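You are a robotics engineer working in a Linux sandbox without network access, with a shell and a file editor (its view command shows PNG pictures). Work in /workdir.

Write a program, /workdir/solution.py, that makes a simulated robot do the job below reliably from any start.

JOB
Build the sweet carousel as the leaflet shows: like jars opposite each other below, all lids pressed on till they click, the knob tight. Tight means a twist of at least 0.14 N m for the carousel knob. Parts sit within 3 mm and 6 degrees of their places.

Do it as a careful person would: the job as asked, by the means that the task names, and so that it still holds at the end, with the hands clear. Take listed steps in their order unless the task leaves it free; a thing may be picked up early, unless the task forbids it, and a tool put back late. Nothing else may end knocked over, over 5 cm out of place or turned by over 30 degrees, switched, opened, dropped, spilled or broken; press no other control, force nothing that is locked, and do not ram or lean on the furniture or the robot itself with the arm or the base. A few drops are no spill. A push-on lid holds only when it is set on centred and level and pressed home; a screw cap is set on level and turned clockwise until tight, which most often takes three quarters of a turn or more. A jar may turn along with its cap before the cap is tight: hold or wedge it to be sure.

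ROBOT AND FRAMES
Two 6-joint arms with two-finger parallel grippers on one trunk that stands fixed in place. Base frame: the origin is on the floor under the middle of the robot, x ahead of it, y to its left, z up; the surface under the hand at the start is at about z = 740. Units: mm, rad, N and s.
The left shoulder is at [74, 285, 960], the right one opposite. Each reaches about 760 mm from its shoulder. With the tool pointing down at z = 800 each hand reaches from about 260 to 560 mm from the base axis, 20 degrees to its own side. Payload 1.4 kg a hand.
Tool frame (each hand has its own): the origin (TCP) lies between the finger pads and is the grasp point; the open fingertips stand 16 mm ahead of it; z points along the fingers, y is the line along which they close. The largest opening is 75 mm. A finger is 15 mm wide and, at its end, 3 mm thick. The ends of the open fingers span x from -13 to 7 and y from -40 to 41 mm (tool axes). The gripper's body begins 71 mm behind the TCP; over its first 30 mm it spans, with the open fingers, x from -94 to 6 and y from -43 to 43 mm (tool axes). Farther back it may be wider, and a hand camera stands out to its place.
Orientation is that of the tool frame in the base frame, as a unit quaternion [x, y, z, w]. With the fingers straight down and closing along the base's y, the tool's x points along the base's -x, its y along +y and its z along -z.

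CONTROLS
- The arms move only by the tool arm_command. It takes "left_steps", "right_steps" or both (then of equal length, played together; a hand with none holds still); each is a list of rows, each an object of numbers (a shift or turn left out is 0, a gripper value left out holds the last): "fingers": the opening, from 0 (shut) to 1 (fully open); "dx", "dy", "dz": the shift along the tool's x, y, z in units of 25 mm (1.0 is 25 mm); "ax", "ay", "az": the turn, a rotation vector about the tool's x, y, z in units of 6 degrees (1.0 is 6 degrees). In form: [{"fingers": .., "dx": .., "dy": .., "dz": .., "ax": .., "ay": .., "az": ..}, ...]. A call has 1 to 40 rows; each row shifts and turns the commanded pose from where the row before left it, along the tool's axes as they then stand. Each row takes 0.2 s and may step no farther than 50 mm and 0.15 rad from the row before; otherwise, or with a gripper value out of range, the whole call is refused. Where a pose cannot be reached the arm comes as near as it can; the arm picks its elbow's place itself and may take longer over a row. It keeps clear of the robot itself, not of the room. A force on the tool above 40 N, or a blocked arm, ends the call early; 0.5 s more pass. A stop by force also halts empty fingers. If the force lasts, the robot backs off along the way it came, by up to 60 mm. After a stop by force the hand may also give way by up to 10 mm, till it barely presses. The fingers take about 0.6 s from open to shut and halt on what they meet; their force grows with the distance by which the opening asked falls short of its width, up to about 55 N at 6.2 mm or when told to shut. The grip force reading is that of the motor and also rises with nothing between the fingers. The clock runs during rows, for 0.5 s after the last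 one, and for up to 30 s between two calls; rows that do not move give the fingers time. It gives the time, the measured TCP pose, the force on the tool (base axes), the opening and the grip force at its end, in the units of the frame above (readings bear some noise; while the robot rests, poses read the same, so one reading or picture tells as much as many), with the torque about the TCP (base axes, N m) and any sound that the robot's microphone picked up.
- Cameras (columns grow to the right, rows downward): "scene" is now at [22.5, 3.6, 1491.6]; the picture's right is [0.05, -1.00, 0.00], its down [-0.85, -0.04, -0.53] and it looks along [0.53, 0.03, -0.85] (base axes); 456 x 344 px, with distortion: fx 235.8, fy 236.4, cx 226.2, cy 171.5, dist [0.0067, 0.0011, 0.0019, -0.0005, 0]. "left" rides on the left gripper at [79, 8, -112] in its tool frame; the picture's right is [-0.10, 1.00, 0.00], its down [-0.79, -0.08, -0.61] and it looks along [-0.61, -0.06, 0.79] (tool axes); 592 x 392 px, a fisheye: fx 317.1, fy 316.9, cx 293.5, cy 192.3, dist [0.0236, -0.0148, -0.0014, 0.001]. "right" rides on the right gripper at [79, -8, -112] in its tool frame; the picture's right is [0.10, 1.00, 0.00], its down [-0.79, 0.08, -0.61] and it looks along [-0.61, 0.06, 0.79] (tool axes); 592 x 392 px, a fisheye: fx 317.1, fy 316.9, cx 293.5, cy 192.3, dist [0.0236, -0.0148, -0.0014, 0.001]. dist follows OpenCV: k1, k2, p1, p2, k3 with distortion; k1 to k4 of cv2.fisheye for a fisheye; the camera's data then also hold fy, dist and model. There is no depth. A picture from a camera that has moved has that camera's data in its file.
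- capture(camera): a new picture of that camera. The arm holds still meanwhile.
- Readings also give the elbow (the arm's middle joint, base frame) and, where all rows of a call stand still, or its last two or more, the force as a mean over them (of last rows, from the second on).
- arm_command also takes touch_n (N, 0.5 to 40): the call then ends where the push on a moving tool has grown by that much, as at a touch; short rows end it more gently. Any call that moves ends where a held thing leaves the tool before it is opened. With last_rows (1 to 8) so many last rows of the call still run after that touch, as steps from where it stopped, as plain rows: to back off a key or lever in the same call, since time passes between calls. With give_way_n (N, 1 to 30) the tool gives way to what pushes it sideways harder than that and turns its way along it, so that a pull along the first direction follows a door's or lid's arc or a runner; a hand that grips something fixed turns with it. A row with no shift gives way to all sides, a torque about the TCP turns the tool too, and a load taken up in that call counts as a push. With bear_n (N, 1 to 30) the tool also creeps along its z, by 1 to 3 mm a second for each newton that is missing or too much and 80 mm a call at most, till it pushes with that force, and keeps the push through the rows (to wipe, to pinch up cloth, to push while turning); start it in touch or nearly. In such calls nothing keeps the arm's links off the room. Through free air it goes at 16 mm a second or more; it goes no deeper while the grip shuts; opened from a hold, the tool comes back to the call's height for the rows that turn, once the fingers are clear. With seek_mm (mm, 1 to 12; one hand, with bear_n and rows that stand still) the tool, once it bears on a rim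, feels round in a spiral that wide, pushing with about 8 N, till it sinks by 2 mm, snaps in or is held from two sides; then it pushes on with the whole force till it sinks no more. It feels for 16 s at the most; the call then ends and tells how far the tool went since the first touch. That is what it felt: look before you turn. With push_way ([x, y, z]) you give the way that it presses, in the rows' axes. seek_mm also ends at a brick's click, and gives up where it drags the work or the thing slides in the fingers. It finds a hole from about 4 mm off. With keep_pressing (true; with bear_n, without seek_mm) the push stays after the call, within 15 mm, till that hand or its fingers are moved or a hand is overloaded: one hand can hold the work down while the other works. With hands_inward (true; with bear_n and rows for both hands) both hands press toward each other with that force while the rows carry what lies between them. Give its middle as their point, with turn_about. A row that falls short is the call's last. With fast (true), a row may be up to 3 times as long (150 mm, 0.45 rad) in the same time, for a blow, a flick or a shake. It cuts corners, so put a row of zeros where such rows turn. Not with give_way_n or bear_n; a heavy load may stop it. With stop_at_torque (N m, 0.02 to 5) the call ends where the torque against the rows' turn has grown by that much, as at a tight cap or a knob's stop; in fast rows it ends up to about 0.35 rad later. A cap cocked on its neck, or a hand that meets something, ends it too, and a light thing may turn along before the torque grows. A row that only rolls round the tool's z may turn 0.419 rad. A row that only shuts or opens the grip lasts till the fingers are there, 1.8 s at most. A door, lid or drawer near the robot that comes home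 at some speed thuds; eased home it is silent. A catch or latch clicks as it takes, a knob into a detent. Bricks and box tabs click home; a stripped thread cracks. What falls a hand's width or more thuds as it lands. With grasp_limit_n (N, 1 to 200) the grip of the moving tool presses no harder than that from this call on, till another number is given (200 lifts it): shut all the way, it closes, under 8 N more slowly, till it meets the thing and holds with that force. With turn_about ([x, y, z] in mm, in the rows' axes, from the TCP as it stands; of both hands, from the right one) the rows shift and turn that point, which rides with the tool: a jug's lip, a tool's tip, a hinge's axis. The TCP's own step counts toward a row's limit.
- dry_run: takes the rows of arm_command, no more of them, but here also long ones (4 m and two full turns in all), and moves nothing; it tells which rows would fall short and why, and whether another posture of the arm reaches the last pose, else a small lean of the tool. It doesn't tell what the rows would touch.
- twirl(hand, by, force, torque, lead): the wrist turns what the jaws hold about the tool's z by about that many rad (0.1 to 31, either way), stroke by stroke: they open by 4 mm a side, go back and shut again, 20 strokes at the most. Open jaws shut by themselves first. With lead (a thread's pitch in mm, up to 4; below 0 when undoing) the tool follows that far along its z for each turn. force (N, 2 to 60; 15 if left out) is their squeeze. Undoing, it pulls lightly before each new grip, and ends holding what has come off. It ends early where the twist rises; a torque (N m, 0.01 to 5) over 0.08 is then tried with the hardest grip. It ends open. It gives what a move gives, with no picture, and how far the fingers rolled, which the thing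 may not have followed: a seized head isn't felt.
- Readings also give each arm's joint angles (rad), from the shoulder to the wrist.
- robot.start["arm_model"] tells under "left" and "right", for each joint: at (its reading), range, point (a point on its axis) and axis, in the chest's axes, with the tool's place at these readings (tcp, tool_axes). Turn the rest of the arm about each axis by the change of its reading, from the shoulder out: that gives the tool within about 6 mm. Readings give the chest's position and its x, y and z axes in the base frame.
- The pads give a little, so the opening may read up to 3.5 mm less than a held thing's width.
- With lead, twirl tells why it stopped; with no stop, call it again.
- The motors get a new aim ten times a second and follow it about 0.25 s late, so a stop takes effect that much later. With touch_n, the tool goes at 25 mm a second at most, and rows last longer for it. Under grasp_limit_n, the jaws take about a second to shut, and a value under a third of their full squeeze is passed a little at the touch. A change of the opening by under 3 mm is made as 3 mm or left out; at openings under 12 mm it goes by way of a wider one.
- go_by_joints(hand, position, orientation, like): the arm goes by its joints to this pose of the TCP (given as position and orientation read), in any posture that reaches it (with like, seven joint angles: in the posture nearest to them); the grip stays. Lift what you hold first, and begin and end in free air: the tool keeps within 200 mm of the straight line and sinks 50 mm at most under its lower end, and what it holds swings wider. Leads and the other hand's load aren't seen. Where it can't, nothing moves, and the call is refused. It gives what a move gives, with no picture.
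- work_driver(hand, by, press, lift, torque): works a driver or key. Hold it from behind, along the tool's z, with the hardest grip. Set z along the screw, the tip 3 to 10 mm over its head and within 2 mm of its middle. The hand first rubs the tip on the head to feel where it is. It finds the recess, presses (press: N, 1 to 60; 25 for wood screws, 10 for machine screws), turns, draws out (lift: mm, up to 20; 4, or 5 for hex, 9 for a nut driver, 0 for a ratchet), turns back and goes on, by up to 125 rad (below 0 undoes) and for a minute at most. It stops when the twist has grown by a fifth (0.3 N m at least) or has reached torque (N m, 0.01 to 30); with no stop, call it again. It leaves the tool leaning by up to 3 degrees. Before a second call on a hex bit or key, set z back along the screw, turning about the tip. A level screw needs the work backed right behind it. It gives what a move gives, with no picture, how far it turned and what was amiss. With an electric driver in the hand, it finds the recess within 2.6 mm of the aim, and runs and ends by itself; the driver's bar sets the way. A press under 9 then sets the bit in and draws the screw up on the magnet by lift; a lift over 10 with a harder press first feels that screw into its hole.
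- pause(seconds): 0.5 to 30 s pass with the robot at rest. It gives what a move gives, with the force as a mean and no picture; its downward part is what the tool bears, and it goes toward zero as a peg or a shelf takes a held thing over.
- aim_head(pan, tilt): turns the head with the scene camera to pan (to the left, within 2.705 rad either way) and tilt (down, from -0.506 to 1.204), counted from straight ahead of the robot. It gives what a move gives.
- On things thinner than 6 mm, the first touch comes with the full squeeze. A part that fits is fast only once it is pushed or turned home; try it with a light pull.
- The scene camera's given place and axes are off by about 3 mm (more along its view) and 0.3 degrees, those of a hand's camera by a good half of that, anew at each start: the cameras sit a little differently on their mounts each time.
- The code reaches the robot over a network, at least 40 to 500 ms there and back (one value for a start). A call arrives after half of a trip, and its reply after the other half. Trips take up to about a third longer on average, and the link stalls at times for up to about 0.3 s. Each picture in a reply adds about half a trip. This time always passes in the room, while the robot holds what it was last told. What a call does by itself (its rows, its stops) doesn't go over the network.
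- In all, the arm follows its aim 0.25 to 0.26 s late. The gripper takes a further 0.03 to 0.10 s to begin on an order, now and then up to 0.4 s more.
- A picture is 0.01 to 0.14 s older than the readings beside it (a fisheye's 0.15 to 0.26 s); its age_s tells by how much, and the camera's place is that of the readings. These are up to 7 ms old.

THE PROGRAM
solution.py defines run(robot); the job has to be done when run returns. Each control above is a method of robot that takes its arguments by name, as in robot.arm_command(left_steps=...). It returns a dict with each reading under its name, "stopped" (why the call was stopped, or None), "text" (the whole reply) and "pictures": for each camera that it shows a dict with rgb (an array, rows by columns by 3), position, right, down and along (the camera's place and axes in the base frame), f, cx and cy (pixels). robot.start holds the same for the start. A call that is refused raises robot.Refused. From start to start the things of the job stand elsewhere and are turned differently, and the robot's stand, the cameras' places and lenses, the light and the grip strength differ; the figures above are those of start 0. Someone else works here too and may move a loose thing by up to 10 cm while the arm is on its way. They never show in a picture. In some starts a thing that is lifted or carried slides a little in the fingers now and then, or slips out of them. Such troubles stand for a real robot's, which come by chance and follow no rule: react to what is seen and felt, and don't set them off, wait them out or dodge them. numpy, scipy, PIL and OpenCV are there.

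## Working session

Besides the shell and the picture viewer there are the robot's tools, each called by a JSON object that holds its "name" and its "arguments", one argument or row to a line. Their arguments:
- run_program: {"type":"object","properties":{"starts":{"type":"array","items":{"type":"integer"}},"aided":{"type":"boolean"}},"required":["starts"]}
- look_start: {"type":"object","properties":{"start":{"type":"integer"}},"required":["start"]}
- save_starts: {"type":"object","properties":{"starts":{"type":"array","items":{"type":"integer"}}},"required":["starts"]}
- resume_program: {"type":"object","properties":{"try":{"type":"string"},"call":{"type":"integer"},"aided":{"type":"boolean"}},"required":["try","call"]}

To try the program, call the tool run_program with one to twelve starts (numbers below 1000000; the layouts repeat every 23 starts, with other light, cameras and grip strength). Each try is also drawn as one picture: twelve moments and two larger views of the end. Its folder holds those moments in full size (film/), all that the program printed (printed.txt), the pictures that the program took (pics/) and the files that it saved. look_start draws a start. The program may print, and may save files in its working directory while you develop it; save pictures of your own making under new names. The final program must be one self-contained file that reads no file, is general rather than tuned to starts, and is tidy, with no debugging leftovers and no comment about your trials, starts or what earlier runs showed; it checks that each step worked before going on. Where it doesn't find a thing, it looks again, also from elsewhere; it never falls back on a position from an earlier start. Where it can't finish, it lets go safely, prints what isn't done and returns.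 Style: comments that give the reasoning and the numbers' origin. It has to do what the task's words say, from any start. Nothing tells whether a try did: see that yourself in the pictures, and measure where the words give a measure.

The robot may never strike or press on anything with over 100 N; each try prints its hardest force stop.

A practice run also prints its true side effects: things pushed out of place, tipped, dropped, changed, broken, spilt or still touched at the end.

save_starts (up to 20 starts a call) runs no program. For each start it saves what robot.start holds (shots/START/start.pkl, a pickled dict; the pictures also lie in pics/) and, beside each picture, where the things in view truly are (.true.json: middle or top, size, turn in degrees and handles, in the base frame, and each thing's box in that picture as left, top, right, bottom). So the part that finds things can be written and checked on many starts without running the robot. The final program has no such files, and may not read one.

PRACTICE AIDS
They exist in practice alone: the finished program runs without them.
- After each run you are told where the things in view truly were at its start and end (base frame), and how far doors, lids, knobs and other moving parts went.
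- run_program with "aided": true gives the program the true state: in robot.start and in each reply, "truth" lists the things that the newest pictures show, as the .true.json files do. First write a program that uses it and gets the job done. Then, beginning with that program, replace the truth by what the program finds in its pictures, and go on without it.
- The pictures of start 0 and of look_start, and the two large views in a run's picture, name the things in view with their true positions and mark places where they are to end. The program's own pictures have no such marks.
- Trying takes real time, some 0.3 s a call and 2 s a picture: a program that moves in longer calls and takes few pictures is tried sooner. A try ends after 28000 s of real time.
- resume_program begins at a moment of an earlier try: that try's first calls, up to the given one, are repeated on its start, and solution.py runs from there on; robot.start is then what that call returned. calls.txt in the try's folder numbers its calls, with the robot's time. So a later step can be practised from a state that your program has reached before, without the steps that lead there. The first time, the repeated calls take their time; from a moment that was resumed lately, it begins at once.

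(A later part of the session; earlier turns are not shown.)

```bash
cd /workdir && cat src/b_parts.py src/d_arm.py
```

```text
# ---------------------------------------------------------------- the parts of the kit
# Sizes were measured in close pictures. A part's own frame has its origin in the middle of its underside.

# An edge is a circle (or the pair of side lines of a cylinder) across which a mix of the colour channels falls.
MIXES = dict(light=(1 / 3, 1 / 3, 1 / 3), dark=(-1 / 3, -1 / 3, -1 / 3), red=(1, -1, 0), shade=(1, 0, 0),
             yellow=(.5, .5, -1), green=(-.5, 1, -.5), purple=(0, -1, 1), blue=(-1, 0, 1), brass=(.2, .6, -1.1),
             either=(0, 0, 0))
Edge = namedtuple("Edge", "form mix radius z z_top middle", defaults=(0.0, (0.0, 0.0)))

# solids: cylinders (radius, bottom, top). grip: the radius where it is taken, the fingertips' usual and greatest height.
# patch: radius and height of a spot that shows the part's colour; tint: that spot's hue range (degrees), least
# saturation and range of brightness, all relative to the table top. weight: N. pockets: their places on a tier.
Kind = namedtuple("Kind", "count solids edges grip patch tint weight pockets", defaults=((),))


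def tier(radius, hub_top, pockets, circle, pocket_radius, grip_height, weight):
    places = [circle * ray(2 * np.pi * i / pockets)[:2] for i in range(pockets)]
    edges = [Edge("top", "red", radius, 10), Edge("bottom", "red", radius, 0), Edge("hole", "shade", 5.1, hub_top)]
    edges += [Edge("hole", "shade", pocket_radius, 9.4, middle=place) for place in places]
    return Kind(1, [(radius, 0, 10), (13, 10, hub_top)], edges, (13, grip_height, hub_top - 12), (30, 10),
                (335, 375, .4, .6, 3), weight, places)


def jar(count, mix, hues, radius, height, label, weight):
    edges = [Edge("low", mix, radius, label[0]), Edge("high", mix, radius, label[1]), Edge("sides", mix, radius, *label)]
    return Kind(count, [(radius, 0, height - 11), (radius - 6, height - 11, height)], edges,
                (radius, .45 * height, height - 22), (radius, np.mean(label)), (*hues, .2, .5, 3.5), weight)


def disc(mix, radius, height):
    return [Edge("top", mix, radius, height), Edge("bottom", mix, radius, 0), Edge("sides", mix, radius, 0, height)]


# In the order of the leaflet.
KINDS = {
    "foot": Kind(1, [(75, 0, 10), (13, 10, 35), (5, 35, 221)],
                 [Edge("top", "dark", 73.95, 8.4), Edge("bottom", "dark", 73.95, 0), Edge("sides", "either", 5, 120, 205),
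                  Edge("sides", "either", 4, 207, 221)],
                 None, (50, 10), (0, 360, 0, .2, .95), 0),
    "washer": Kind(1, [(16, 0, 8)], disc("light", 15.9, 8) + [Edge("crease", "light", 16.1, 8), Edge("hole", "light", 5.4, 8)],
                   (16, 1.5, 3), (11, 8), (0, 360, 0, 1.5, 9), 0.1),
    "large tier": tier(97.6, 30, 4, 64.0, 28.2, 13, 2.6),
    "grape jar": jar(2, "purple", (240, 290), 27, 69, (21.7, 40.7), 1.15),
    "lemon jar": jar(2, "yellow", (42, 75), 27, 69, (21.7, 40.7), 1.15),
    "white lid": Kind(4, [(22, 0, 15)], [Edge("top", "light", 21.35, 15), Edge("crease", "light", 21.9, 13.8),
                                         Edge("bottom", "light", 22, 0), Edge("sides", "light", 22, 0, 14)],
                      (22, 3, 8), (0, 15), (0, 360, 0, 1.5, 9), 0.1),
    "sleeve": Kind(1, [(11, 0, 75)], [Edge("rim", "light", 11, 75), Edge("hole", "light", 5.3, 75), Edge("sides", "either", 11, 0, 75),
                                      Edge("bottom", "either", 11, 0)],
                   (11, 45, 60), (8, 75), (0, 360, 0, .9, 9), 0.5),
    "small tier": tier(81.8, 60, 3, 53.1, 24.2, 30, 2.0),
    "knob": Kind(1, [(8.3, 0, 17), (13.5, 17, 32)],
                 [Edge("dome", "brass", 13.3, 28.7, 33.7), Edge("sides", "brass", 13.3, 17.5, 29),
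                  Edge("bottom", "brass", 8.2, 0), Edge("sides", "brass", 8.2, 0, 17)],
                 (13.5, 15, 24), (5, 28), (25, 60, .4, .4, 4), 0.5),
    "mint jar": jar(3, "green", (115, 170), 23, 57, (17.4, 32.7), 0.7),
    "blue lid": Kind(3, [(19, 0, 14.5)], disc("blue", 18.6, 14.4), (19, 3, 8), (0, 14.4), (205, 238, .35, .8, 5), 0.1),
}

Outline = namedtuple("Outline", "points along outward mix length edge")


def outline(kind, eye):
    """Points on the edges of a part that show from the place eye, all in the part's own frame."""
    pieces = []
    for index, edge in enumerate(KINDS[kind].edges):
        if edge.form == "sides":
            n = max(2, int((edge.z_top - edge.z) / 5))
            graze = np.arccos(min(1, edge.radius / (np.hypot(eye[0], eye[1]) + 1e-9)))
            out = np.repeat(ray(bearing(eye) + np.array([graze, -graze])), n, 0)
            points = edge.radius * out + np.outer(np.tile(np.linspace(edge.z, edge.z_top, n + 2)[1:-1], 2), UP)
            along, shows, length = 0 * out + UP, np.full(2 * n, graze > 1), (edge.z_top - edge.z) / (n + 1)
        else:
            n = int(np.clip(1.6 * edge.radius, 14, 90))
            out = ray(2 * np.pi * (np.arange(n) + .5) / n)
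            points = edge.radius * out + [*edge.middle, edge.z]
            along, length = np.cross(UP, out), 2 * np.pi * edge.radius / n
            view = unit(eye - points)
            side, face = (view * out).sum(1), view[:, 2]
            if edge.form == "dome":
                # The silhouette of a flattened half ball climbs its far side until the surface faces across the view.
                rise = np.arctan2(-side * (edge.z_top - edge.z), face * edge.radius)[:, None]
                points = edge.radius * np.cos(rise) * out + (edge.z + (edge.z_top - edge.z) * np.sin(rise)) * UP
            # A rim is a silhouette where just one of the two surfaces that meet in it faces the camera.
            shows, out = {"top": ((side * face < 0) & (abs(side) > .05), out + UP),
                          "bottom": ((side * face > 0) & (abs(side) > .12), out - UP),
                          "dome": ((side < -.1) & (face > .05), out + UP),
                          "crease": ((side > .2) & (face > .15), out),
                          "rim": (face > .25, out),
                          "hole": (face > .25, -out),
                          "low": (side > .2, 0 * out - UP),
                          "high": (side > .2, 0 * out + UP)}[edge.form]
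        k = shows.sum()
        pieces.append((points[shows], along[shows], out[shows], np.tile(np.float32(MIXES[edge.mix]), (k, 1)),
                       np.full(k, length), np.full(k, index)))
    return Outline(*map(np.concatenate, zip(*pieces)))


# ---------------------------------------------------------------- what is believed, and how firmly

class Belief:
    """An error-state Kalman filter. Each owner holds its own best values and takes corrections through correct()."""

    def __init__(self):
        self.cov = np.zeros((0, 0))
        self.owners = []

    def add(self, owner, spread):
        n, k = len(self.cov), len(spread)
        self.cov = np.pad(self.cov, (0, k))
        self.owners.append(owner)
        owner.states = slice(n, n + k)
        self.loosen(owner, spread)

    def loosen(self, owner, spread):
        self.cov[owner.states, owner.states] += np.diag(np.square(spread))

    def replace(self, states, mapping):
        """The errors of these states become the given linear mapping of all errors."""
        self.cov[states] = mapping @ self.cov
        self.cov[:, states] = self.cov @ mapping.T

    def learn(self, mapping, information, pull):
        """Takes in a measurement of mapping @ errors; pull is its information times the measured value."""
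        spread = self.cov @ mapping.T
        gain = spread @ np.linalg.inv(np.eye(len(pull)) + information @ mapping @ spread)
        self.cov -= gain @ information @ spread.T
        self.cov = (self.cov + self.cov.T) / 2
        change = gain @ pull
        for owner in self.owners:
            owner.correct(change[owner.states])


class Node:
    """A frame that hangs on a parent (None: on the base frame), with six errors along and about its own axes."""

    def __init__(self, belief, parent, local, spread):
        self.belief, self.parent, self.local = belief, parent, local
        belief.add(self, spread)

    def pose(self):
        return self.parent.pose() @ self.local if self.parent else self.local

    def place(self):
        return self.pose()[:3, 3]

    def motion(self):
        """How each error moves this frame, as a motion about the base origin."""
        J = self.parent.motion() if self.parent else np.zeros((6, len(self.belief.cov)))
        J[:, self.states] += adjoint(self.pose())
        return J

    def motion_against(self, other):
        """How each error moves this frame against another one, in this frame's axes."""
        return adjoint(invert(self.pose())) @ (self.motion() - (other.motion() if other else 0))

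    def correct(self, change):
        self.local = self.local @ nudge(change)

    def hang(self, parent, pose, kept, spread):
        """Hangs the frame on a new parent at this pose. kept (6x6) says which of its errors remain."""
        mapping = kept @ self.motion_against(parent)
        self.parent, self.local = parent, invert(parent.pose()) @ pose if parent else pose
        self.belief.replace(self.states, mapping)
        self.belief.loosen(self, spread)

    def reset(self, parent, local, spread):
        """Hangs the frame on a parent anew and forgets what was known of it."""
        self.hang(parent, parent.pose() @ local if parent else local, np.zeros((6, 6)), spread)


def play(across, up=0.0, tipped=0.0, spun=0.0):
    """The spread of a part's six errors, from mm and degrees."""
    return np.array([across, across, up, tipped * DEG, tipped * DEG, spun * DEG])


class Seat(namedtuple("Seat", "host spot catches play")):
    """A place for a part. spot: where its underside ends, in the frame of the host (None: on the table).
    catches: the heights above that at which it can catch on its way down. play: how loosely it sits there."""

    def place(self):
        return apply(self.host.pose(), self.spot) if self.host else np.array(self.spot)

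    def tier(self):
        """The tier that the seat turns with, if any."""
        return self.host and next((part for part in self.host.chain() if part.kind.pockets), None)


class Part(Node):
    def __init__(self, belief, name):
        super().__init__(belief, None, np.eye(4), np.zeros(6))
        self.name, self.kind = name, KINDS[name]
        self.sighting = None    # how it matched the newest picture; None if it was hidden there
        self.credit = 0         # recent pictures that showed it on the table, less those that did not
        self.origin = None      # its find (kind, camera, place), till a second picture has shown it
        self.lost = False       # clearly missing from where it was believed to be
        self.seat = None        # where it was last let go
        self.fitted = False     # seen to sit properly in its seat on the carousel
        self.clicked = False    # a lid that was heard to click on its jar
        self.fast = False       # a lid that is pressed home, or the knob when it is tight
        self.attempts = []      # the arm and the lean of each attempt to bring it somewhere
        self.moves = 0          # how often it was moved out of the carousel's way
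        self.failures = 0       # attempts to make it fast that did not work

    def chain(self):
        """This part and those that bear it, from the top down."""
        return [self] + (self.parent.chain() if isinstance(self.parent, Part) else [])

    def grudge(self, arm, lean):
        """A cost for taking it as before, so that an attempt that did not work is varied."""
        return sum(.4 + .4 * (lean == earlier) for taker, earlier in self.attempts if taker is arm)

    def settle(self, slack=0):
        """Expects the part in its seat again, as loosely as it sits there and by this slack more."""
        host, pose = self.seat.host, self.pose()
        spin = turn(2, bearing((invert(host.pose()) @ pose if host else pose)[:3, 0]))
        spot = self.seat.spot if host else [*pose[:2, 3], TABLE]
        self.reset(host, frame(spot, spin), self.seat.play + slack)

    def spin_unknown(self):
        last = self.states.stop - 1
        return len(self.kind.pockets) > 0 and self.belief.cov[last, last] > (6 * DEG) ** 2

    def spin_by(self, angle, doubt):
        """The part has turned about its axis by this angle, give or take so many degrees."""
        kept = np.diag([1, 1, 1, 1, 1, 0]) @ adjoint(frame(R=turn(2, -angle)))
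        self.hang(self.parent, self.pose() @ frame(R=turn(2, angle)), kept, play(0, spun=doubt))

    @contextmanager
    def turned(self, angle):
        """Imagines the part, and all that it carries, turned by this angle for a moment."""
        local = self.local
        self.local = local @ frame(R=turn(2, angle))
        try:
            yield
        finally:
            self.local = local


# ---------------------------------------------------------------- an arm

FULL_OPENING = 75.0
FINGERTIP = np.array([6.5, 0, 16])      # the corner of the fingers that is lowest when the tool leans
# The joints are springs (N m / rad) with dry friction, so each stops short of its command by a dead band, give or
# take a scatter (rad). All three were fitted to the readings of moves and pushes.
STIFFNESS = np.array([80, 80, 80, 10, 10, 10.0])
DEAD_BAND = np.array([3.3, 10.5, 8, 7.5, 4.5, 4.5]) / 1000
SCATTER = np.array([2.5, 5, 5.5, 6.5, 4, 4]) / 1000
# Mean and spread of the error model: the stand's shift (mm) and tilt; each joint's zero; the links' bending per N m
# at joints 2 to 5; each joint's backlash; and a small rest in each joint that changes as the arm moves on.
ARM_ERRORS = np.r_[np.zeros(12), .001, .002, .006, .004, np.full(6, -.001), np.zeros(6)]
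ARM_SPREADS = np.r_[6, 4, 4, .012, .018, .005, np.full(6, .035), .003, .003, .006, .008, np.full(6, .0015), np.full(6, .0015)]


def blob(middle, radius=0.0, half_height=0.0, rounding=0.0):
    """Everything that can collide is an upright cylinder with a rounded skin; a ball is one of no size."""
    return [*middle, radius, half_height, rounding]


def gaps(a, b):
    """The distance between each of the blobs a and each of the blobs b; below zero where they overlap."""
    a, b = a[:, None], b[None]
    across = apart(a, b) - a[..., 3] - b[..., 3]
    up = abs(a[..., 2] - b[..., 2]) - a[..., 4] - b[..., 4]
    return (np.hypot(np.maximum(across, 0), np.maximum(up, 0)) + np.minimum(np.maximum(across, up), 0)
            - a[..., 5] - b[..., 5])


def finger_balls():
    """One finger, its inner face at y = 0: a wedge 15 mm wide and 3 thick at its end, 70 wide and 22 thick at its root."""
    balls = []
    for z in (14.5, 6, -3, -13, -25, -39, -54):
        r = np.interp(z, (-55, 14.5), (11, 1.5))
        near, far = 7 - r, np.interp(z, (-62, -43, -11, 15), (-66, -52, -31, -8.6)) + r
        balls += [(x, r, z, r) for x in np.linspace(near, far, 3 if z > -10 else 4)]
    return np.array(balls)


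FINGER = finger_balls()
# The camera's stalk, the gripper's body as the task gives it, and the wrist behind it.
BODY = np.array([(x, 0, -125, 9) for x in (50, 30, 10)] + [(x, y, -80, 15) for x in (-79, -56, -32, -9) for y in (-28, 0, 28)]
                + [(x, y, -67, 4) for x in (-90, -44, 2) for y in (-39, -13, 13, 39)]
                + [(-44, 0, -125, 36), (-44, 0, -168, 40)], float)


class Drive:
    """How to command an arm so that its joints come to rest where they should. Rows are only steps from the robot's
    own aim, which can't be read and creeps a little with each call. A Kalman filter follows that aim, each joint's
    dead band and a passing offset of each joint, from where moves in free air end."""

    def __init__(self, hand, pose):
        self.hand, self.aim = hand, pose
        self.offset, self.dead_band = np.zeros(6), DEAD_BAND.copy()
        self.sense = np.zeros(6)    # which way each joint last moved, from -1 to 1
        self.cov = np.diag(np.r_[np.zeros(12), .3 * DEAD_BAND] ** 2)
        self.doubt(.5)

    def doubt(self, shift, turned=None):
        """The aim may have moved by so many mm, and have turned by 5 mrad for each unless the angle is given."""
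        spread = adjoint(self.aim) * np.repeat([shift, shift / 200 if turned is None else turned], 3)
        self.cov[:6, :6] += spread @ spread.T

    def command(self, q, torque):
        return q + self.offset + self.dead_band * self.sense - torque / STIFFNESS

    def learn(self, q, torque):
        """The arm has come to rest in free air, with these joint readings and this load on the joints."""
        fade = np.repeat([1, .85, 1], 6)
        self.offset *= .85
        self.cov = self.cov * np.outer(fade, fade) + np.diag(np.repeat([0, .0015, 0], 6) ** 2)
        T, points, axes = forward(self.hand, self.command(q, torque))
        off, rates = T @ invert(self.aim), joint_motions(points, axes)
        mapping = np.hstack([np.eye(6), -rates, -rates * self.sense])
        noise = rates * SCATTER ** 2 @ rates.T + np.diag(play(.1, .1) ** 2)
        gain = self.cov @ mapping.T @ np.linalg.inv(mapping @ self.cov @ mapping.T + noise)
        change = gain @ np.r_[off[:3, 3], rotvec(off[:3, :3])]
        self.cov -= gain @ mapping @ self.cov
        self.aim = nudge(change[:6]) @ self.aim
        self.offset += change[6:12]
        self.dead_band = np.clip(self.dead_band + change[12:], 0, 2 * DEAD_BAND)

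    def rows_to(self, goal):
        """The rows that take the aim to this pose; each may hold 50 mm and 0.15 rad."""
        step, self.aim = invert(self.aim) @ goal, goal
        n = int(max(np.linalg.norm(step[:3, 3]) / 49, np.linalg.norm(rotvec(step[:3, :3])) / .147)) + 1
        piece = rotvec(step[:3, :3]) / n
        shifts = [step[:3, 3] @ nudge(np.r_[0, 0, 0, i * piece])[:3, :3] / n for i in range(n)]
        return [dict(zip(("dx", "dy", "dz", "ax", "ay", "az"), np.r_[shift / 25, piece / (6 * DEG)].tolist())) for shift in shifts]


class Arm:
    """Knows where its tool truly is, as far as the belief does, and moves it there."""

    def __init__(self, robot, belief, hand):
        self.robot, self.belief, self.hand = robot, belief, hand
        self.errors = ARM_ERRORS.copy()
        belief.add(self, ARM_SPREADS)
        self.held, self.q = None, None
        self.last_lid = None    # the lid that the hand touched last; a click may come as late as when it lets go
        self.read(robot.start)
        self.drive = Drive(hand, self.read_pose)
        self.mount = invert(self.read_pose) @ camera_frame(robot.start["pictures"][hand])
        self.camera = Node(belief, self, self.mount, play(1.6, 2, .2, .2))
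        self.body = np.vstack([[*apply(self.mount, [0, 0, -9]), 19], BODY])

    def read(self, reply):
        self.read_pose = frame(reply[self.hand + "_position"],
                               Rotation.from_quat(reply[self.hand + "_orientation"]).as_matrix())
        self.opening = reply[self.hand + "_gripper_width"]
        if self.last_lid and re.search("snap|click", str(reply.get("heard"))):
            self.last_lid.clicked = True
        self.set_joints(inverse(self.hand, self.read_pose))

    def set_joints(self, q):
        if self.q is not None:
            # The model's small rest is forgotten over a third of a radian of joint travel.
            kept, rest = np.exp(-np.linalg.norm(q - self.q) / .35), slice(self.states.stop - 6, self.states.stop)
            self.errors[-6:] *= kept
            self.belief.replace(rest, kept * np.eye(len(self.belief.cov))[rest])
            self.belief.cov[rest, rest] += np.diag((1 - kept ** 2) * ARM_SPREADS[-6:] ** 2)
        self.q, self.known = q, None

    def correct(self, change):
        self.errors += change
        self.known = None

    def load(self, q, push=0.0):
        """Joint torques from the weight of what is held, and from pushing down with the fingertips."""
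        T, points, axes = forward(self.hand, q)
        weight = self.held.kind.weight if self.held else 0
        return joint_torques(points, axes, apply(T, [0, 0, 8] if self.held else FINGERTIP), (push - weight) * UP)

    def effects(self, q):
        """How the true joint angles depend on the errors that follow the stand's."""
        T, points, axes = forward(self.hand, q)
        torque = self.load(q)
        # Rough weights (N) of the upper arm, forearm, wrist and gripper, each borne by the joints before it.
        for joints, at, weight in ((2, points[1:3].mean(0), 15), (3, points[2:4].mean(0), 10),
                                   (4, points[4], 9), (5, points[5] + 80 * T[:3, 2], 7)):
            torque[:joints] += joint_torques(points, axes, at, -weight * UP)[:joints]
        return np.hstack([np.eye(6), np.diag(torque)[:, 1:5], np.diag(self.drive.sense), np.eye(6)])

    def stand(self):
        return frame(shoulder(self.hand)) @ nudge(self.errors[:6]) @ frame(-shoulder(self.hand))

    def pose(self):
        if self.known is None:
            self.known = self.stand() @ forward(self.hand, self.q + self.effects(self.q) @ self.errors[6:])[0]
        return self.known

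    def motion(self):
        effects = self.effects(self.q)
        _, points, axes = forward(self.hand, self.q + effects @ self.errors[6:])
        J = np.zeros((6, len(self.belief.cov)))
        J[:, self.states] = np.hstack([adjoint(frame(shoulder(self.hand))),
                                       adjoint(self.stand()) @ joint_motions(points, axes) @ effects])
        return J

    def joints_for(self, T):
        """The joint readings at which the tool truly stands at T."""
        q = inverse(self.hand, invert(self.stand()) @ T)
        return q - self.effects(q) @ self.errors[6:]

    def room_in_joints(self, T):
        """How far (rad) the joints stay from their stops at T. An elbow within 0.2 rad of straight counts as one."""
        q = inverse(self.hand, invert(self.stand()) @ T) - self.errors[6:12]
        return min((q - Q_LOW).min(), (Q_HIGH - q).min(), q[2] - .45)

    def balls(self, T, opening):
        """The fingers and the rest of the arm as balls (x, y, z, radius), with the tool at T. The camera comes first
        in the rest, the upper arm's four balls last."""
        fingers = np.vstack([(FINGER + [0, opening / 2, 0, 0]) * [1, side, 1, 1] for side in (1, -1)])
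        _, points, axes = forward(self.hand, inverse(self.hand, T))
        # The fifth joint's motor and its bracket stand out from the wrist, on the side away from the camera.
        out = -SIDE[self.hand] * axes[4]
        links = [(*(points[4] + 66 * out), 38), (*(points[3:5].mean(0) + 45 * out), 38)]
        links += [(*(points[i] + u * (points[i + 1] - points[i])), 48) for i in (2, 1) for u in (.25, .5, .75, 1)]
        fingers, body = (np.c_[apply(T, b[:, :3]), b[:, 3]] for b in (fingers, self.body))
        return fingers, np.vstack([body, links])

    def send(self, aims, opening=None, **options):
        """Plays these commanded poses, at least a row for each; 40 rows fit into a call."""
        drive, rows = self.drive, []
        for aim in aims:
            rows += drive.rows_to(aim)
        if opening is not None:
            rows[0]["fingers"] = float(np.clip(opening / FULL_OPENING, 0, 1))
        for first in range(0, len(rows), 40):
            reply = self.robot.arm_command(**{self.hand + "_steps": rows[first:first + 40]}, **options)
            self.read(reply)
            drive.doubt(.2, 0)
            if "out of reach" in reply["text"]:
                drive.doubt(15)
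            if reply["stopped"]:
                # After a stop the robot aims at where it stands.
                drive.aim, drive.sense = self.read_pose, np.zeros(6)
                drive.doubt(3)
                raise Trouble(f"the {self.hand} arm was stopped: {reply['stopped']}")
        return reply

    def follow(self, poses, opening=None, free=True, push=0.0, rest=1):
        """Moves through these true tool poses, pushing down with so many newtons (one figure, or one for each pose).
        Each joint is commanded ahead by its dead band and by its give under the load. free: it ends in free air."""
        # A row that only moves the fingers lasts till they are there.
        drive, before = self.drive, self.q
        aims = [] if opening is None else [drive.aim]
        for T, newtons in zip(poses, np.broadcast_to(push, len(poses))):
            q = self.joints_for(T)
            drive.sense, before = np.clip(drive.sense + (q - before) / .003, -1, 1), q
            aims.append(forward(self.hand, drive.command(q, self.load(q, newtons)))[0])
        reply = self.send(aims + aims[-1:] * rest, opening)
        if free and self.short_of(poses[-1]) > 8:
            # Either the aim was lost or something is in the way; both call for starting from where the hand is.
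            drive.doubt(15)
        if free:
            drive.learn(self.q, self.load(self.q))
        return reply

    def short_of(self, T):
        return np.linalg.norm(self.pose()[:3, 3] - T[:3, 3])

    def move(self, T, step=12, **options):
        """A straight move that starts and ends gently, with rows of this many mm at the most."""
        start = self.pose()
        return self.follow(eased(lambda u: between(start, T, u), start, T, step), **options)

    def strength(self, T):
        """The hardest push (N) at T: an arm counts as blocked once its command runs 130 mm or 0.43 rad ahead."""
        q = self.joints_for(T)
        step = invert(forward(self.hand, q)[0]) @ forward(self.hand, q - self.load(q, 20) / STIFFNESS)[0]
        return 20 * min(125 / np.linalg.norm(step[:3, 3]), .41 / np.linalg.norm(rotvec(step[:3, :3])))

    def grip(self, opening, **options):
        return self.send([self.drive.aim] * 2, opening, **options)


def between(A, B, u):
    return frame(A[:3, 3] + u * (B[:3, 3] - A[:3, 3]), A[:3, :3] @ nudge(np.r_[0, 0, 0, u * rotvec(A[:3, :3].T @ B[:3, :3])])[:3, :3])


def pace(steps):
    """Shares up to 1 on a cosine's pace, for a way that is so many of its longest steps long."""
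    n = max(3, int(np.ceil(np.pi / 2 * steps)))
    return (1 - np.cos(np.pi * np.arange(1, n + 1) / n)) / 2


def eased(path, A, B, step):
    """Poses along path(0..1) from A to B; a radian of turning counts as 300 mm."""
    length = max(np.linalg.norm(B[:3, 3] - A[:3, 3]), 300 * np.linalg.norm(rotvec(A[:3, :3].T @ B[:3, :3])))
    return [path(u) for u in pace(length / step)]


def swung(hand, A, B, u):
    """The pose at the share u of a swing about the shoulder from A to B; it stays in reach where both ends are."""
    hub = frame(shoulder(hand))
    a, b = (bearing(T[:3, 3] - hub[:3, 3]) for T in (A, B))
    flat_a, flat_b = (frame(R=turn(2, -angle)) @ invert(hub) @ T for angle, T in ((a, A), (b, B)))
    flat = between(flat_a, flat_b, u)
    # Far out it keeps to the chord, since an arc would bulge toward whatever stands behind the parts.
    flat[0, 3] = max(min(flat[0, 3], 350), flat[0, 3] * np.cos((b - a) / 2) / np.cos((b - a) * (u - .5)))
    return hub @ frame(R=turn(2, a + u * (b - a))) @ flat
```

```bash
cd /workdir && cat src/c_vision.py
```

```text
# ---------------------------------------------------------------- pictures

# No single picture of a part is trusted beyond the accuracy of the part's model.
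MODEL_ACCURACY = play(.15, .15, .3, .2)


def camera_frame(picture):
    u, _, v = np.linalg.svd(np.array([picture["right"], picture["down"], picture["along"]], float).T)
    return frame(picture["position"], u @ v)


class Shot:
    """One picture with its lens. blocked marks the pixels that the camera's own gripper covers."""

    def __init__(self, picture, camera):
        self.camera = camera
        self.image = np.asarray(picture["rgb"], np.float32)
        self.focal = np.array([picture["f"], picture.get("fy", picture["f"])])
        self.centre = np.array([picture["cx"], picture["cy"]])
        self.lens = np.r_[picture.get("dist", ()), np.zeros(5)]
        self.fisheye = picture.get("model") == "fisheye"
        self.size = np.array(self.image.shape[1::-1])
        self.blocked = np.zeros(self.image.shape[:2], np.uint8)
        self.accuracy = MODEL_ACCURACY
        smooth = cv2.GaussianBlur(self.image, (0, 0), 1.3 if self.fisheye else .8)
        self.slopes = [cv2.Sobel(smooth, cv2.CV_32F, 1 - i, i) / 8 for i in (0, 1)]

    def pixels(self, X):
        """Pixels of points given in the camera's frame (OpenCV's two lens models)."""
        k = self.lens
        if self.fisheye:
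            r = np.hypot(X[..., 0], X[..., 1]) + 1e-9
            t = np.arctan2(r, X[..., 2])
            flat = X[..., :2] * (t * np.polyval([k[3], k[2], k[1], k[0], 1], t * t) / r)[..., None]
        else:
            x, y = (X[..., i] / np.maximum(X[..., 2], 1e-3) for i in (0, 1))
            r2 = x * x + y * y
            grow = np.polyval([k[4], k[1], k[0], 1], r2)
            flat = np.stack([x * grow + 2 * k[2] * x * y + k[3] * (r2 + 2 * x * x),
                             y * grow + 2 * k[3] * x * y + k[2] * (r2 + 2 * y * y)], -1)
        return flat * self.focal + self.centre

    def project(self, points):
        return self.pixels(apply(invert(self.camera.pose()), points))

    def overlooks(self, places):
        """Whether it looks down on these places by over 20 degrees. A flatter view confuses height with distance."""
        eye = self.camera.place()
        return eye[2] - TABLE > np.tan(20 * DEG) * apart(places, eye)

    def shows(self, uv, fingers_too=True):
        inside = ((uv > 3) & (uv < self.size - 4)).all(-1)
        u, v = np.moveaxis(np.clip(uv, 0, self.size - 1).astype(int), -1, 0)
        return inside & (self.blocked[v, u] < (1 if fingers_too else 2))

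    @staticmethod
    def sample(image, uv):
        flat = np.pad(uv.reshape(-1, 2), ((0, -(uv.size // 2) % 256), (0, 0))).astype(np.float32).reshape(-1, 256, 2)
        values = cv2.remap(image, flat, None, cv2.INTER_CUBIC, borderMode=cv2.BORDER_REPLICATE)
        return values.reshape(-1, 3)[:uv.size // 2].reshape(*uv.shape[:-1], 3)

    def trace(self, T, line):
        """For an outline at pose T: its pixels, their outward normals, the length of edge (px) that each stands for,
        and how each pixel moves (2x6) with the part's six errors."""
        to_camera = invert(self.camera.pose()) @ T
        X = apply(to_camera, line.points)
        uv = self.pixels(X)
        rate = np.stack([self.pixels(X + .1 * axis) - uv for axis in to_camera[:3, :3].T], -1) / .1
        tangent, outward = (np.einsum("nij,nj->ni", rate, v) for v in (line.along, line.outward))
        normal = unit(tangent[:, ::-1] * [1, -1])
        normal *= np.sign((normal * outward).sum(1))[:, None]
        rate = np.concatenate([rate, np.cross(line.points[:, None], rate)], -1)
        return np.where(X[:, 2:] > 20, uv, -99), normal, np.linalg.norm(tangent, axis=1) * line.length, rate

    def edge_strength(self, uv, normal, mix):
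        """From -1 to 1: how well the picture's slope at each pixel suits an edge with this normal."""
        across = -sum(self.sample(self.slopes[i], uv) * normal[..., i:i + 1] for i in (0, 1))
        # Slopes of 10 grey levels a pixel are clear edges; an edge of unknown sign counts for less.
        return np.where(mix.any(-1), np.tanh((across * mix).sum(-1) / 10), np.tanh(abs(across).mean(-1) / 10) - .3)

    def edge_offsets(self, uv, normal, mix, reach):
        """How far along its normal each edge point truly lies (px, to a tenth or so), and the contrast there."""
        steps = np.arange(-reach - 1, reach + 1.01, .5)
        across = uv[:, None] + steps[:, None] * normal[:, None]
        profile = sum(self.sample(self.image, across + k * (normal[:, ::-1] * [1, -1])[:, None]) for k in (-1, 0, 1)) / 3
        fall = profile[:, :-4] + profile[:, 1:-3] - profile[:, 3:-1] - profile[:, 4:]
        fall = np.where(mix.any(1)[:, None], (fall * mix[:, None]).sum(2), abs(fall).mean(2))
        steps = steps[2:-2]
        peak = (fall[:, 1:-1] >= fall[:, :-2]) & (fall[:, 1:-1] > fall[:, 2:])
        i = 1 + np.argmax(np.where(peak, fall[:, 1:-1], -1) * np.exp(-(steps[1:-1] / reach) ** 2), 1)
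        rows = np.arange(len(i))
        a, b, c = (fall[rows, i + k] for k in (-1, 0, 1))
        return steps[i] + np.clip(.25 * (a - c) / np.minimum(a - 2 * b + c, -1e-3), -.5, .5), b * peak[rows, i - 1]


def hidden(eye, points, parts, balls):
    """Which points are hidden from the eye by these parts, these balls (x, y, z, radius) or the robot's plate."""
    distance = np.linalg.norm(points - eye, axis=1)[:, None]
    ways = (points - eye) / distance
    along = ways @ (balls[:, :3] - eye).T
    miss = ((balls[:, :3] - eye) ** 2).sum(1) - along ** 2
    covered = ((miss < balls[:, 3] ** 2) & (along > 0) & (along < distance)).any(1)
    crossing = eye + ways * (PLATE[2] - eye[2]) / (ways[:, 2:] + 1e-9)
    covered |= (eye[2] > PLATE[2]) & (points[:, 2] < PLATE[2]) & (crossing[:, 0] < PLATE[0] + 6) & (abs(crossing[:, 1]) < PLATE[1] + 6)
    for part, T, margin in parts:
        e, d = (eye - T[:3, 3]) @ T[:3, :3], ways @ T[:3, :3] + 1e-9
        radius, bottom, top = (np.array(part.kind.solids) + [margin, -margin, margin]).T
        a, b = (d[:, :2] ** 2).sum(1)[:, None], (d[:, :2] @ e[:2])[:, None]
        root = b * b - a * (e[:2] @ e[:2] - radius ** 2)
        half = np.sqrt(np.maximum(root, 0))
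        caps = np.sort([(bottom - e[2]) / d[:, 2:], (top - e[2]) / d[:, 2:]], 0)
        enter, leave = np.maximum((-b - half) / a, caps[0]), np.minimum((half - b) / a, caps[1])
        covered |= ((root > 0) & (enter < leave) & (leave > 0) & (enter < distance - 3)).any(1)
    return covered


# step: the part's six errors; share: the part of the visible outline that was found; length: of that outline (px).
Sighting = namedtuple("Sighting", "step information pull share length surprise")


def fit_outline(shot, T, line, cov, held=False):
    """Fits an outline, believed at pose T with covariance cov, to the picture. None if too little of it shows."""

    def solve(information, pull):
        return cov @ np.linalg.solve(np.eye(6) + information @ cov, pull)

    uv, normal, length, rate = shot.trace(T, line)
    shows = shot.shows(uv, not held)
    if shows.sum() < 10 or length[shows].sum() < 16:
        return None

    # First the outline is tried on a grid of poses, up to three standard deviations along each way in which its
    # errors move it across itself. The grid is 1.5 px fine, or coarser if that would take over 4000 poses.
    some = np.flatnonzero(shows)[::1 + shows.sum() // 70]
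    variances, ways = np.linalg.eigh(cov)
    root = ways * np.sqrt(np.maximum(variances, 0))
    _, sizes, modes = np.linalg.svd(np.einsum("ni,nij->nj", normal[some], rate[some]) @ root / np.sqrt(len(some)))
    counts = next(n for n in (np.floor(3 * sizes / fine) for fine in 1.5 * 1.2 ** np.arange(60)) if (2 * n + 1).prod() < 4000)
    tries = np.stack(np.meshgrid(*(np.arange(-n, n + 1) * 3 / (n + .5) for n in counts)), -1).reshape(-1, 6)
    odds = (tries ** 2).sum(1)
    steps = tries[odds < 13] @ modes @ root.T
    tried = uv[some] + np.einsum("nij,hj->hni", rate[some], steps)
    score = (shot.edge_strength(tried, normal[some], line.mix[some]) * shot.shows(tried, not held)).mean(1)
    step = steps[np.argmax(score - .012 * odds[odds < 13])]

    # Then each edge point looks for its edge, in ever narrower strips, and the pose follows by least squares.
    for reach in (6, 4, 3, 2, 2) if shot.fisheye else (3, 2, 2):
        uv, normal, length, rate = shot.trace(T @ nudge(step), line)
        shows = shot.shows(uv, not held)
        if shows.sum() < 10:
            return None
        offset, contrast = shot.edge_offsets(uv[shows], normal[shows], line.mix[shows], reach)
        rows = np.einsum("ni,nij->nj", normal[shows], rate[shows])
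        signed = line.mix[shows].any(1)
        # Points scatter by about 0.4 px, and those nearer than 3 px to each other share their noise.
        weight = (np.clip(contrast / 30, 0, 1) ** 2 * np.minimum(length[shows] / 3, 1) * np.where(signed, 1, .4)
                  / (1 + (offset / (reach / 3)) ** 2) ** 2 / .4 ** 2)
        # Blur and sharpening make a whole outline look up to 0.2 px too wide or narrow; that is averaged out.
        weights = np.diag(weight) - np.outer(weight, weight) / (weight.sum() + 1 / .2 ** 2)
        information, pull = rows.T @ weights @ rows, rows.T @ weights @ (offset + rows @ step)
        damping = np.linalg.inv(np.eye(6) + information * shot.accuracy ** 2)
        information, pull = damping @ information, damping @ pull
        step = solve(information, pull)
    counted = length[shows] * np.where(signed, 1, .3)
    found = (abs(offset) < 1) & (contrast > 10)
    surprise = step @ (pull - information @ step)
    return Sighting(step, information, pull, counted[found].sum() / counted.sum(), counted.sum(), surprise)


def tinted(colours, tint):
    """Which of these colours (relative to the table top's) suit a kind's tint."""
    hue, saturation, value = cv2.cvtColor(np.float32(np.maximum(colours, 0))[None], cv2.COLOR_RGB2HSV)[0].T
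    first, last, least, darkest, brightest = tint
    # Kinds without a colour of their own must be nearly grey.
    right = ((hue - first) % 360 <= last - first) & (saturation > least) if least else saturation < .33
    return right & (value > darkest) & (value < brightest)


def candidates(shot, name, places, table_colour):
    """Those of the places on the table at which the picture shows the colour and outline of this kind, best first."""
    kind, eye = KINDS[name], shot.camera.pose()[:3, 3]
    toward = ray(bearing(eye - places))
    uv = shot.project(places + kind.patch[0] * toward + kind.patch[1] * UP)
    places = places[shot.shows(uv) & tinted(shot.sample(shot.image, uv) / table_colour, kind.tint)]
    if not len(places):
        return []
    # The parts are round, so one outline, turned toward the camera, does for all places.
    line = outline(name, np.array([np.median(apart(places, eye)), 0, eye[2] - TABLE]))
    some = np.flatnonzero((line.edge < 3) & line.mix.any(1))
    some = some[::1 + len(some) // 40]
    if len(some) < 6:
        return []
    turns = Rotation.from_rotvec(np.outer(bearing(eye - places), UP)).as_matrix()
    uv, ahead, outside = (shot.project(places[:, None] + np.einsum("gij,nj->gni", turns, (line.points + by)[some]))
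                          for by in (0, .2 * line.along, .2 * line.outward))
    normal = unit((ahead - uv)[..., ::-1] * [1, -1])
    normal *= np.sign((normal * (outside - uv)).sum(-1))[..., None]
    score = (shot.edge_strength(uv, normal, line.mix[some]) * shot.shows(uv)).mean(1)
    best = []
    while len(best) < kind.count + 6 and score.max() > .2:
        best.append((score.max(), places[score.argmax()]))
        score[apart(places, best[-1][1]) < 1.5 * kind.solids[0][0] + 5] = 0
    return best
```

```bash
cd /workdir && cat src/e_world.py
```

```text
# ---------------------------------------------------------------- the table, its parts and the cameras

# Parts that can't be mistaken come first, so that they rule out look-alikes: a lid for a washer, a label for the knob.
SEARCH_ORDER = ("large tier", "small tier", "foot", "blue lid", "white lid", "grape jar", "lemon jar", "mint jar",
                "washer", "knob", "sleeve")


class World:
    def __init__(self, robot):
        self.robot, self.belief = robot, Belief()
        self.arms = {hand: Arm(robot, self.belief, hand) for hand in SIDE}
        self.head = Node(self.belief, None, camera_frame(robot.start["pictures"]["scene"]), np.zeros(6))
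        self.scene = Node(self.belief, self.head, np.eye(4), play(3, 5, .3, .3))
        self.parts = []
        self.area = np.zeros((1, 3))        # the sides of the parts' first hull, under which there surely is table
        self.ghosts = []                    # finds (kind, camera, place) that another view did not bear out
        self.backdrop = np.zeros((0, 6))    # blobs for what stands on the table behind the parts
        eye = self.head.pose()
        # The head starts out turned to the work.
        self.middle = eye[:3, 3] + eye[:3, 2] * (TABLE - eye[2, 3]) / eye[2, 2]

    def named(self, name):
        return [part for part in self.parts if part.name == name]

    def add(self, name):
        self.parts.append(Part(self.belief, name))
        return self.parts[-1]

    def shoot(self, camera):
        picture = self.robot.capture(camera=camera)["pictures"][camera]
        if camera == "scene":
            self.head.local = camera_frame(picture)
            return Shot(picture, self.scene)
        arm = self.arms[camera]
        # The picture's data give the tool's axes to more digits than the readings do.
        arm.set_joints(inverse(camera, frame(arm.read_pose[:3, 3], (camera_frame(picture) @ invert(arm.mount))[:3, :3])))
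        shot = Shot(picture, arm.camera)
        finger = np.array([(7, 0, 16), (7, 3, 16), (-9, 0, 16), (7, 23, -55), (7, 23, -70), (7, 0, -70), (-68, 0, -62)])
        shapes = [(1, (finger + [0, arm.opening / 2, 0]) * [1, side, 1]) for side in (1, -1)]
        shapes += [(2, [(7, y, z) for y in (-55, 0, 55) for z in (-60, -130)] + [(-68, y, -60) for y in (-40, 40)])]
        for mark, corners in shapes:
            hull = cv2.convexHull(shot.pixels(apply(invert(arm.camera.local), corners)).astype(np.int32))
            cv2.fillConvexPoly(shot.blocked, hull, mark)
        shot.blocked = cv2.dilate(shot.blocked, np.ones((11, 11), np.uint8))
        return shot

    def loose(self, part):
        """Whether it stands on the table with nothing on it, or only a lid that has clicked."""
        return part.parent is None and not any(other.parent is part and not other.clicked for other in self.parts)

    def seen(self, part):
        return part.sighting is not None and part.sighting.share > 0

    def missed(self, part):
        """Whether the newest picture should have shown the part, but did not."""
        return part.sighting is not None and part.sighting.share == 0

    def lose(self, part):
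        """The part isn't where it was believed to be; it will be looked for on the table."""
        for other in self.parts:
            if other.parent is part and not other.clicked:
                self.lose(other)
        part.reset(None, frame([*part.place()[:2], TABLE]), play(10))
        self.ghosts += [part.origin] if part.origin else []
        part.lost, part.fitted, part.seat, part.origin = True, False, None, None

    def outside(self, places):
        """About how far these places lie outside the area in which the parts were first found."""
        return (places[:, :2] @ self.area[:, :2].T + self.area[:, 2]).max(1)

    def outlines(self, shot, parts):
        """The unhidden outline of each of these parts."""
        eye = shot.camera.pose()[:3, 3]
        poses = {part: part.pose() for part in self.parts if not part.lost}
        balls = np.vstack([np.vstack(arm.balls(arm.pose(), arm.opening)) + [0, 0, 0, 4]
                           for arm in self.arms.values() if arm.camera is not shot.camera])
        lines = {}
        for part in parts:
            T = poses[part]
            line = outline(part.name, apply(invert(T), eye))
            if part.parent:
                # Off the table, a white part may show against the still whiter leaflet.
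                line.mix[(line.mix > 0).all(1)] = 0
            # Others are grown by a millimetre, as an edge right beside theirs is spoilt; the part itself is shrunk.
            near = [(other, pose, -1.5 if other is part else 1) for other, pose in poses.items()
                    if np.linalg.norm(np.cross(pose[:3, 3] - eye, unit(T[:3, 3] - eye))) < 330]
            clear = ~hidden(eye, apply(T, line.points), near, balls)
            lines[part] = Outline(*(column[clear] for column in line))
        return lines

    def look(self, camera):
        """Takes a picture and lets every part that shows in it correct the belief."""
        shot = self.shoot(camera)
        tipping = shot.camera.motion()[3:5]
        if np.trace(tipping @ self.belief.cov @ tipping.T) > DEG ** 2:
            # While the camera's own pose is vague, one wrong edge would mislead. A first pass trusts each part little.
            shot.accuracy = 12 * MODEL_ACCURACY
            self.match_all(shot)
            shot.accuracy = MODEL_ACCURACY
        self.match_all(shot)
        for part in self.parts:
            if self.loose(part) and not part.lost:
                # A miss counts where at least 30 px of outline should have shown.
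                doubted = self.missed(part) and part.sighting.length > 30 and shot.overlooks(part.place())
                part.credit = min(3, part.credit + self.seen(part) - doubted)
                part.origin = part.origin if part.credit < 2 else None
                if doubted and part.credit <= 0:
                    self.lose(part)
        self.search(shot)
        return shot

    def match_all(self, shot):
        for part in self.parts:
            part.sighting = None
        ahead = [part for part in self.parts if not part.lost and apply(invert(shot.camera.pose()), part.place())[2] > -60]
        # What a tier carries can't be looked for till it is known how the tier is turned.
        for tier in [part for part in ahead if part.spin_unknown()]:
            self.match_anew(shot, tier)
        lines = self.outlines(shot, [part for part in ahead if part.sighting is None
                                     and not any(host.spin_unknown() for host in part.chain())])

        def clearness(part):
            uv, _, length, _ = shot.trace(part.pose(), lines[part])
            return (length * shot.shows(uv) * lines[part].mix.any(1)).sum() / (1 + len(part.kind.pockets))

        # The clearest go first: each match narrows the search for the next.
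        for part in sorted((part for part in lines if len(lines[part].points) >= 10), key=clearness, reverse=True):
            self.match(shot, part, lines[part])

    def doubts(self, part):
        """Ever wider covariances for how a part may have moved unnoticed."""
        if isinstance(part.parent, Arm):
            # A held part can shift and swivel between the pads, but only within their plane.
            modes = adjoint(invert(part.local) @ frame([0, 0, 8]))[:, [0, 2, 4]] * [2.5, 2.5, 4 * DEG]
            return [size * modes @ modes.T for size in (0, 1, 9)]
        return [np.diag(play(across) ** 2) for across in ((0, 7) if self.loose(part) else (0,))]

    def match(self, shot, part, line):
        mapping = part.motion_against(shot.camera)
        doubts = self.doubts(part)
        for i, doubt in enumerate(doubts):
            seen = fit_outline(shot, part.pose(), line, mapping @ self.belief.cov @ mapping.T + doubt,
                               held=part.parent is shot.camera.parent)
            if seen is None:
                return
            # A part that has moved must match better to be believed. The surprise is a chi-square of few degrees.
            if seen.share > (.62 if i else .45) and seen.surprise < (25 if i + 1 == len(doubts) else 14):
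                self.belief.cov[part.states, part.states] += doubt
                self.belief.learn(mapping, seen.information, seen.pull)
                part.sighting = seen
                return
            part.sighting = seen._replace(share=0)

    def match_anew(self, shot, part):
        """Matches a part of which it isn't known how it is turned: a tier first by its rim alone."""
        line = self.outlines(shot, [part])[part]
        if part.kind.pockets:
            self.match(shot, part, Outline(*(column[line.edge < 3] for column in line)))
            if self.missed(part) or not self.find_spin(shot, part):
                return
            line = self.outlines(shot, [part])[part]
        self.match(shot, part, line)

    def find_spin(self, shot, tier):
        """Fits a tier's pockets and what stands in them at turns 12 degrees apart, to half a pocket's spacing either
        way. True if one turn suits clearly better than the others."""
        mapping = tier.motion_against(shot.camera)
        family = [part for part in self.parts if tier in part.chain()]
        half, tries = np.pi / len(tier.kind.pockets), []
        for angle in np.linspace(-half, half, int(half / (6 * DEG)) + 1):
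            cov = mapping @ self.belief.cov @ mapping.T
            cov[5], cov[:, 5] = 0, 0
            cov[5, 5] = (2.5 * DEG) ** 2
            with tier.turned(angle):
                pieces = []
                for part, line in self.outlines(shot, family).items():
                    T = invert(tier.pose()) @ part.pose()
                    line = line._replace(points=apply(T, line.points), along=line.along @ T[:3, :3].T,
                                         outward=line.outward @ T[:3, :3].T)
                    pieces.append([column[(line.edge > 2) | (part is not tier)] for column in line])
                seen = fit_outline(shot, tier.pose(), Outline(*map(np.concatenate, zip(*pieces))), cov)
            # Short outlines match by chance, so 30 px are counted against each.
            tries.append((seen.share * seen.length / (seen.length + 30), angle + seen.step[5]) if seen else (0, angle))
        share, angle = max(tries)
        clear = share > np.median([share for share, _ in tries]) + .15
        if clear:
            tier.spin_by(angle, 2)
        return clear

    def jostle(self, part, spun=4):
        """After a touch, this part and those that bear it may sit anywhere within their play."""
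        *seated, base = part.chain()
        for part in seated:
            part.settle(play(0, spun=spun * bool(part.kind.pockets)))
        self.belief.loosen(base, play(.5))

    def centred(self, part, seat):
        """A held part has gone into its seat, so it stands within a millimetre of the seat's middle."""
        self.belief.loosen(part, play(2))
        self.belief.learn(part.motion_against(seat.host)[:2], np.eye(2), apply(invert(part.pose()), seat.place())[:2])

    def table_colour(self, shot, middle):
        """The median colour of the table top around a place; the parts cover too little of it to matter."""
        uv = shot.project(grid(middle, 180, 12))
        uv = uv[shot.shows(uv)]
        return np.median(shot.sample(shot.image, uv), 0) if len(uv) > 30 else None

    def search(self, shot):
        """Looks in this picture for parts that were never found, or that are not where they were."""
        for name in SEARCH_ORDER:
            strays = [part for part in self.named(name) if self.loose(part) and (part.lost or self.missed(part))]
            unknown = KINDS[name].count - len(self.named(name))
            if not strays and not unknown:
                continue
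            # Someone else moves a thing by 100 mm at the most; a lost one may be anywhere among the others.
            anywhere = unknown or any(part.lost for part in strays)
            middle = self.middle if anywhere else np.r_[np.mean([part.place()[:2] for part in strays], 0), TABLE]
            places = grid(middle, 750 if anywhere else 125 + max(apart(part.place(), middle) for part in strays), 3)
            reach = np.min([apart(places, shoulder(hand)) for hand in SIDE], 0)
            likely = (reach < 750) & (reach > 120) & shot.overlooks(places) & (self.outside(places) < (999 if unknown else 110))
            colour = self.table_colour(shot, middle)
            if colour is None or not likely.any():
                continue
            for place in self.discover(shot, name, places[likely], colour, strays):
                if any(name == other and camera is shot.camera and apart(place, at) < 15 for other, camera, at in self.ghosts):
                    continue
                nearest = min(strays, key=lambda part: apart(part.place(), place), default=None)
                if nearest and (apart(nearest.place(), place) < 125 or not unknown and nearest.lost):
                    strays.remove(nearest)
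                elif unknown:
                    nearest, unknown = self.add(name), unknown - 1
                else:
                    continue
                nearest.reset(None, frame(place), play(6, spun=40 * bool(KINDS[name].pockets)))
                nearest.lost, nearest.credit, nearest.origin = False, 1, (name, shot.camera, place)
                self.match_anew(shot, nearest)

    def discover(self, shot, name, places, colour, strays):
        """Places at which the picture shows a part of this kind that no known part accounts for, best first."""
        kind, eye = KINDS[name], shot.camera.pose()[:3, 3]
        known = [(part, part.pose(), 1) for part in self.parts if not part.lost and part not in strays]
        found = []
        for score, place in candidates(shot, name, places, colour):
            patch = place + kind.patch[0] * ray(bearing(eye - place)) + kind.patch[1] * UP
            if hidden(eye, eye + 2 * (patch - eye)[None], known, np.zeros((0, 4)))[0] or any(
                    T[2, 3] < TABLE + 20 and apart(T[:3, 3], place) < part.kind.solids[0][0] + kind.solids[0][0] - 6
                    for part, T, _ in known):
                continue
            # A thing that stands on the table has table around it, unlike a drawing on the leaflet.
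            uv = shot.project(place + (kind.solids[0][0] + 16) * ray(np.arange(24) * 15 * DEG))
            around = tinted(shot.sample(shot.image, uv) / colour, (0, 360, 0, .5, 1.6)).mean()
            line = outline(name, eye - place)
            line = Outline(*(column[line.edge < 3] for column in line))
            clear = ~hidden(eye, line.points + place, known, np.zeros((0, 4)))
            seen = fit_outline(shot, frame(place), Outline(*(column[clear] for column in line)), np.diag(play(3, .5) ** 2))
            if seen and seen.share > .6 and around > .4 and score > .3:
                found.append((score + seen.share + around / 2, place + seen.step[:3] * [1, 1, 0]))
        return [place for _, place in sorted(found, key=lambda entry: -entry[0])]


def grid(middle, radius, step):
    """Places on the table within a circle."""
    steps = np.arange(-radius, radius, step)
    places = np.stack(np.meshgrid(steps + middle[0], steps + middle[1], [TABLE]), -1).reshape(-1, 3)
    return places[apart(places, middle) < radius]
```

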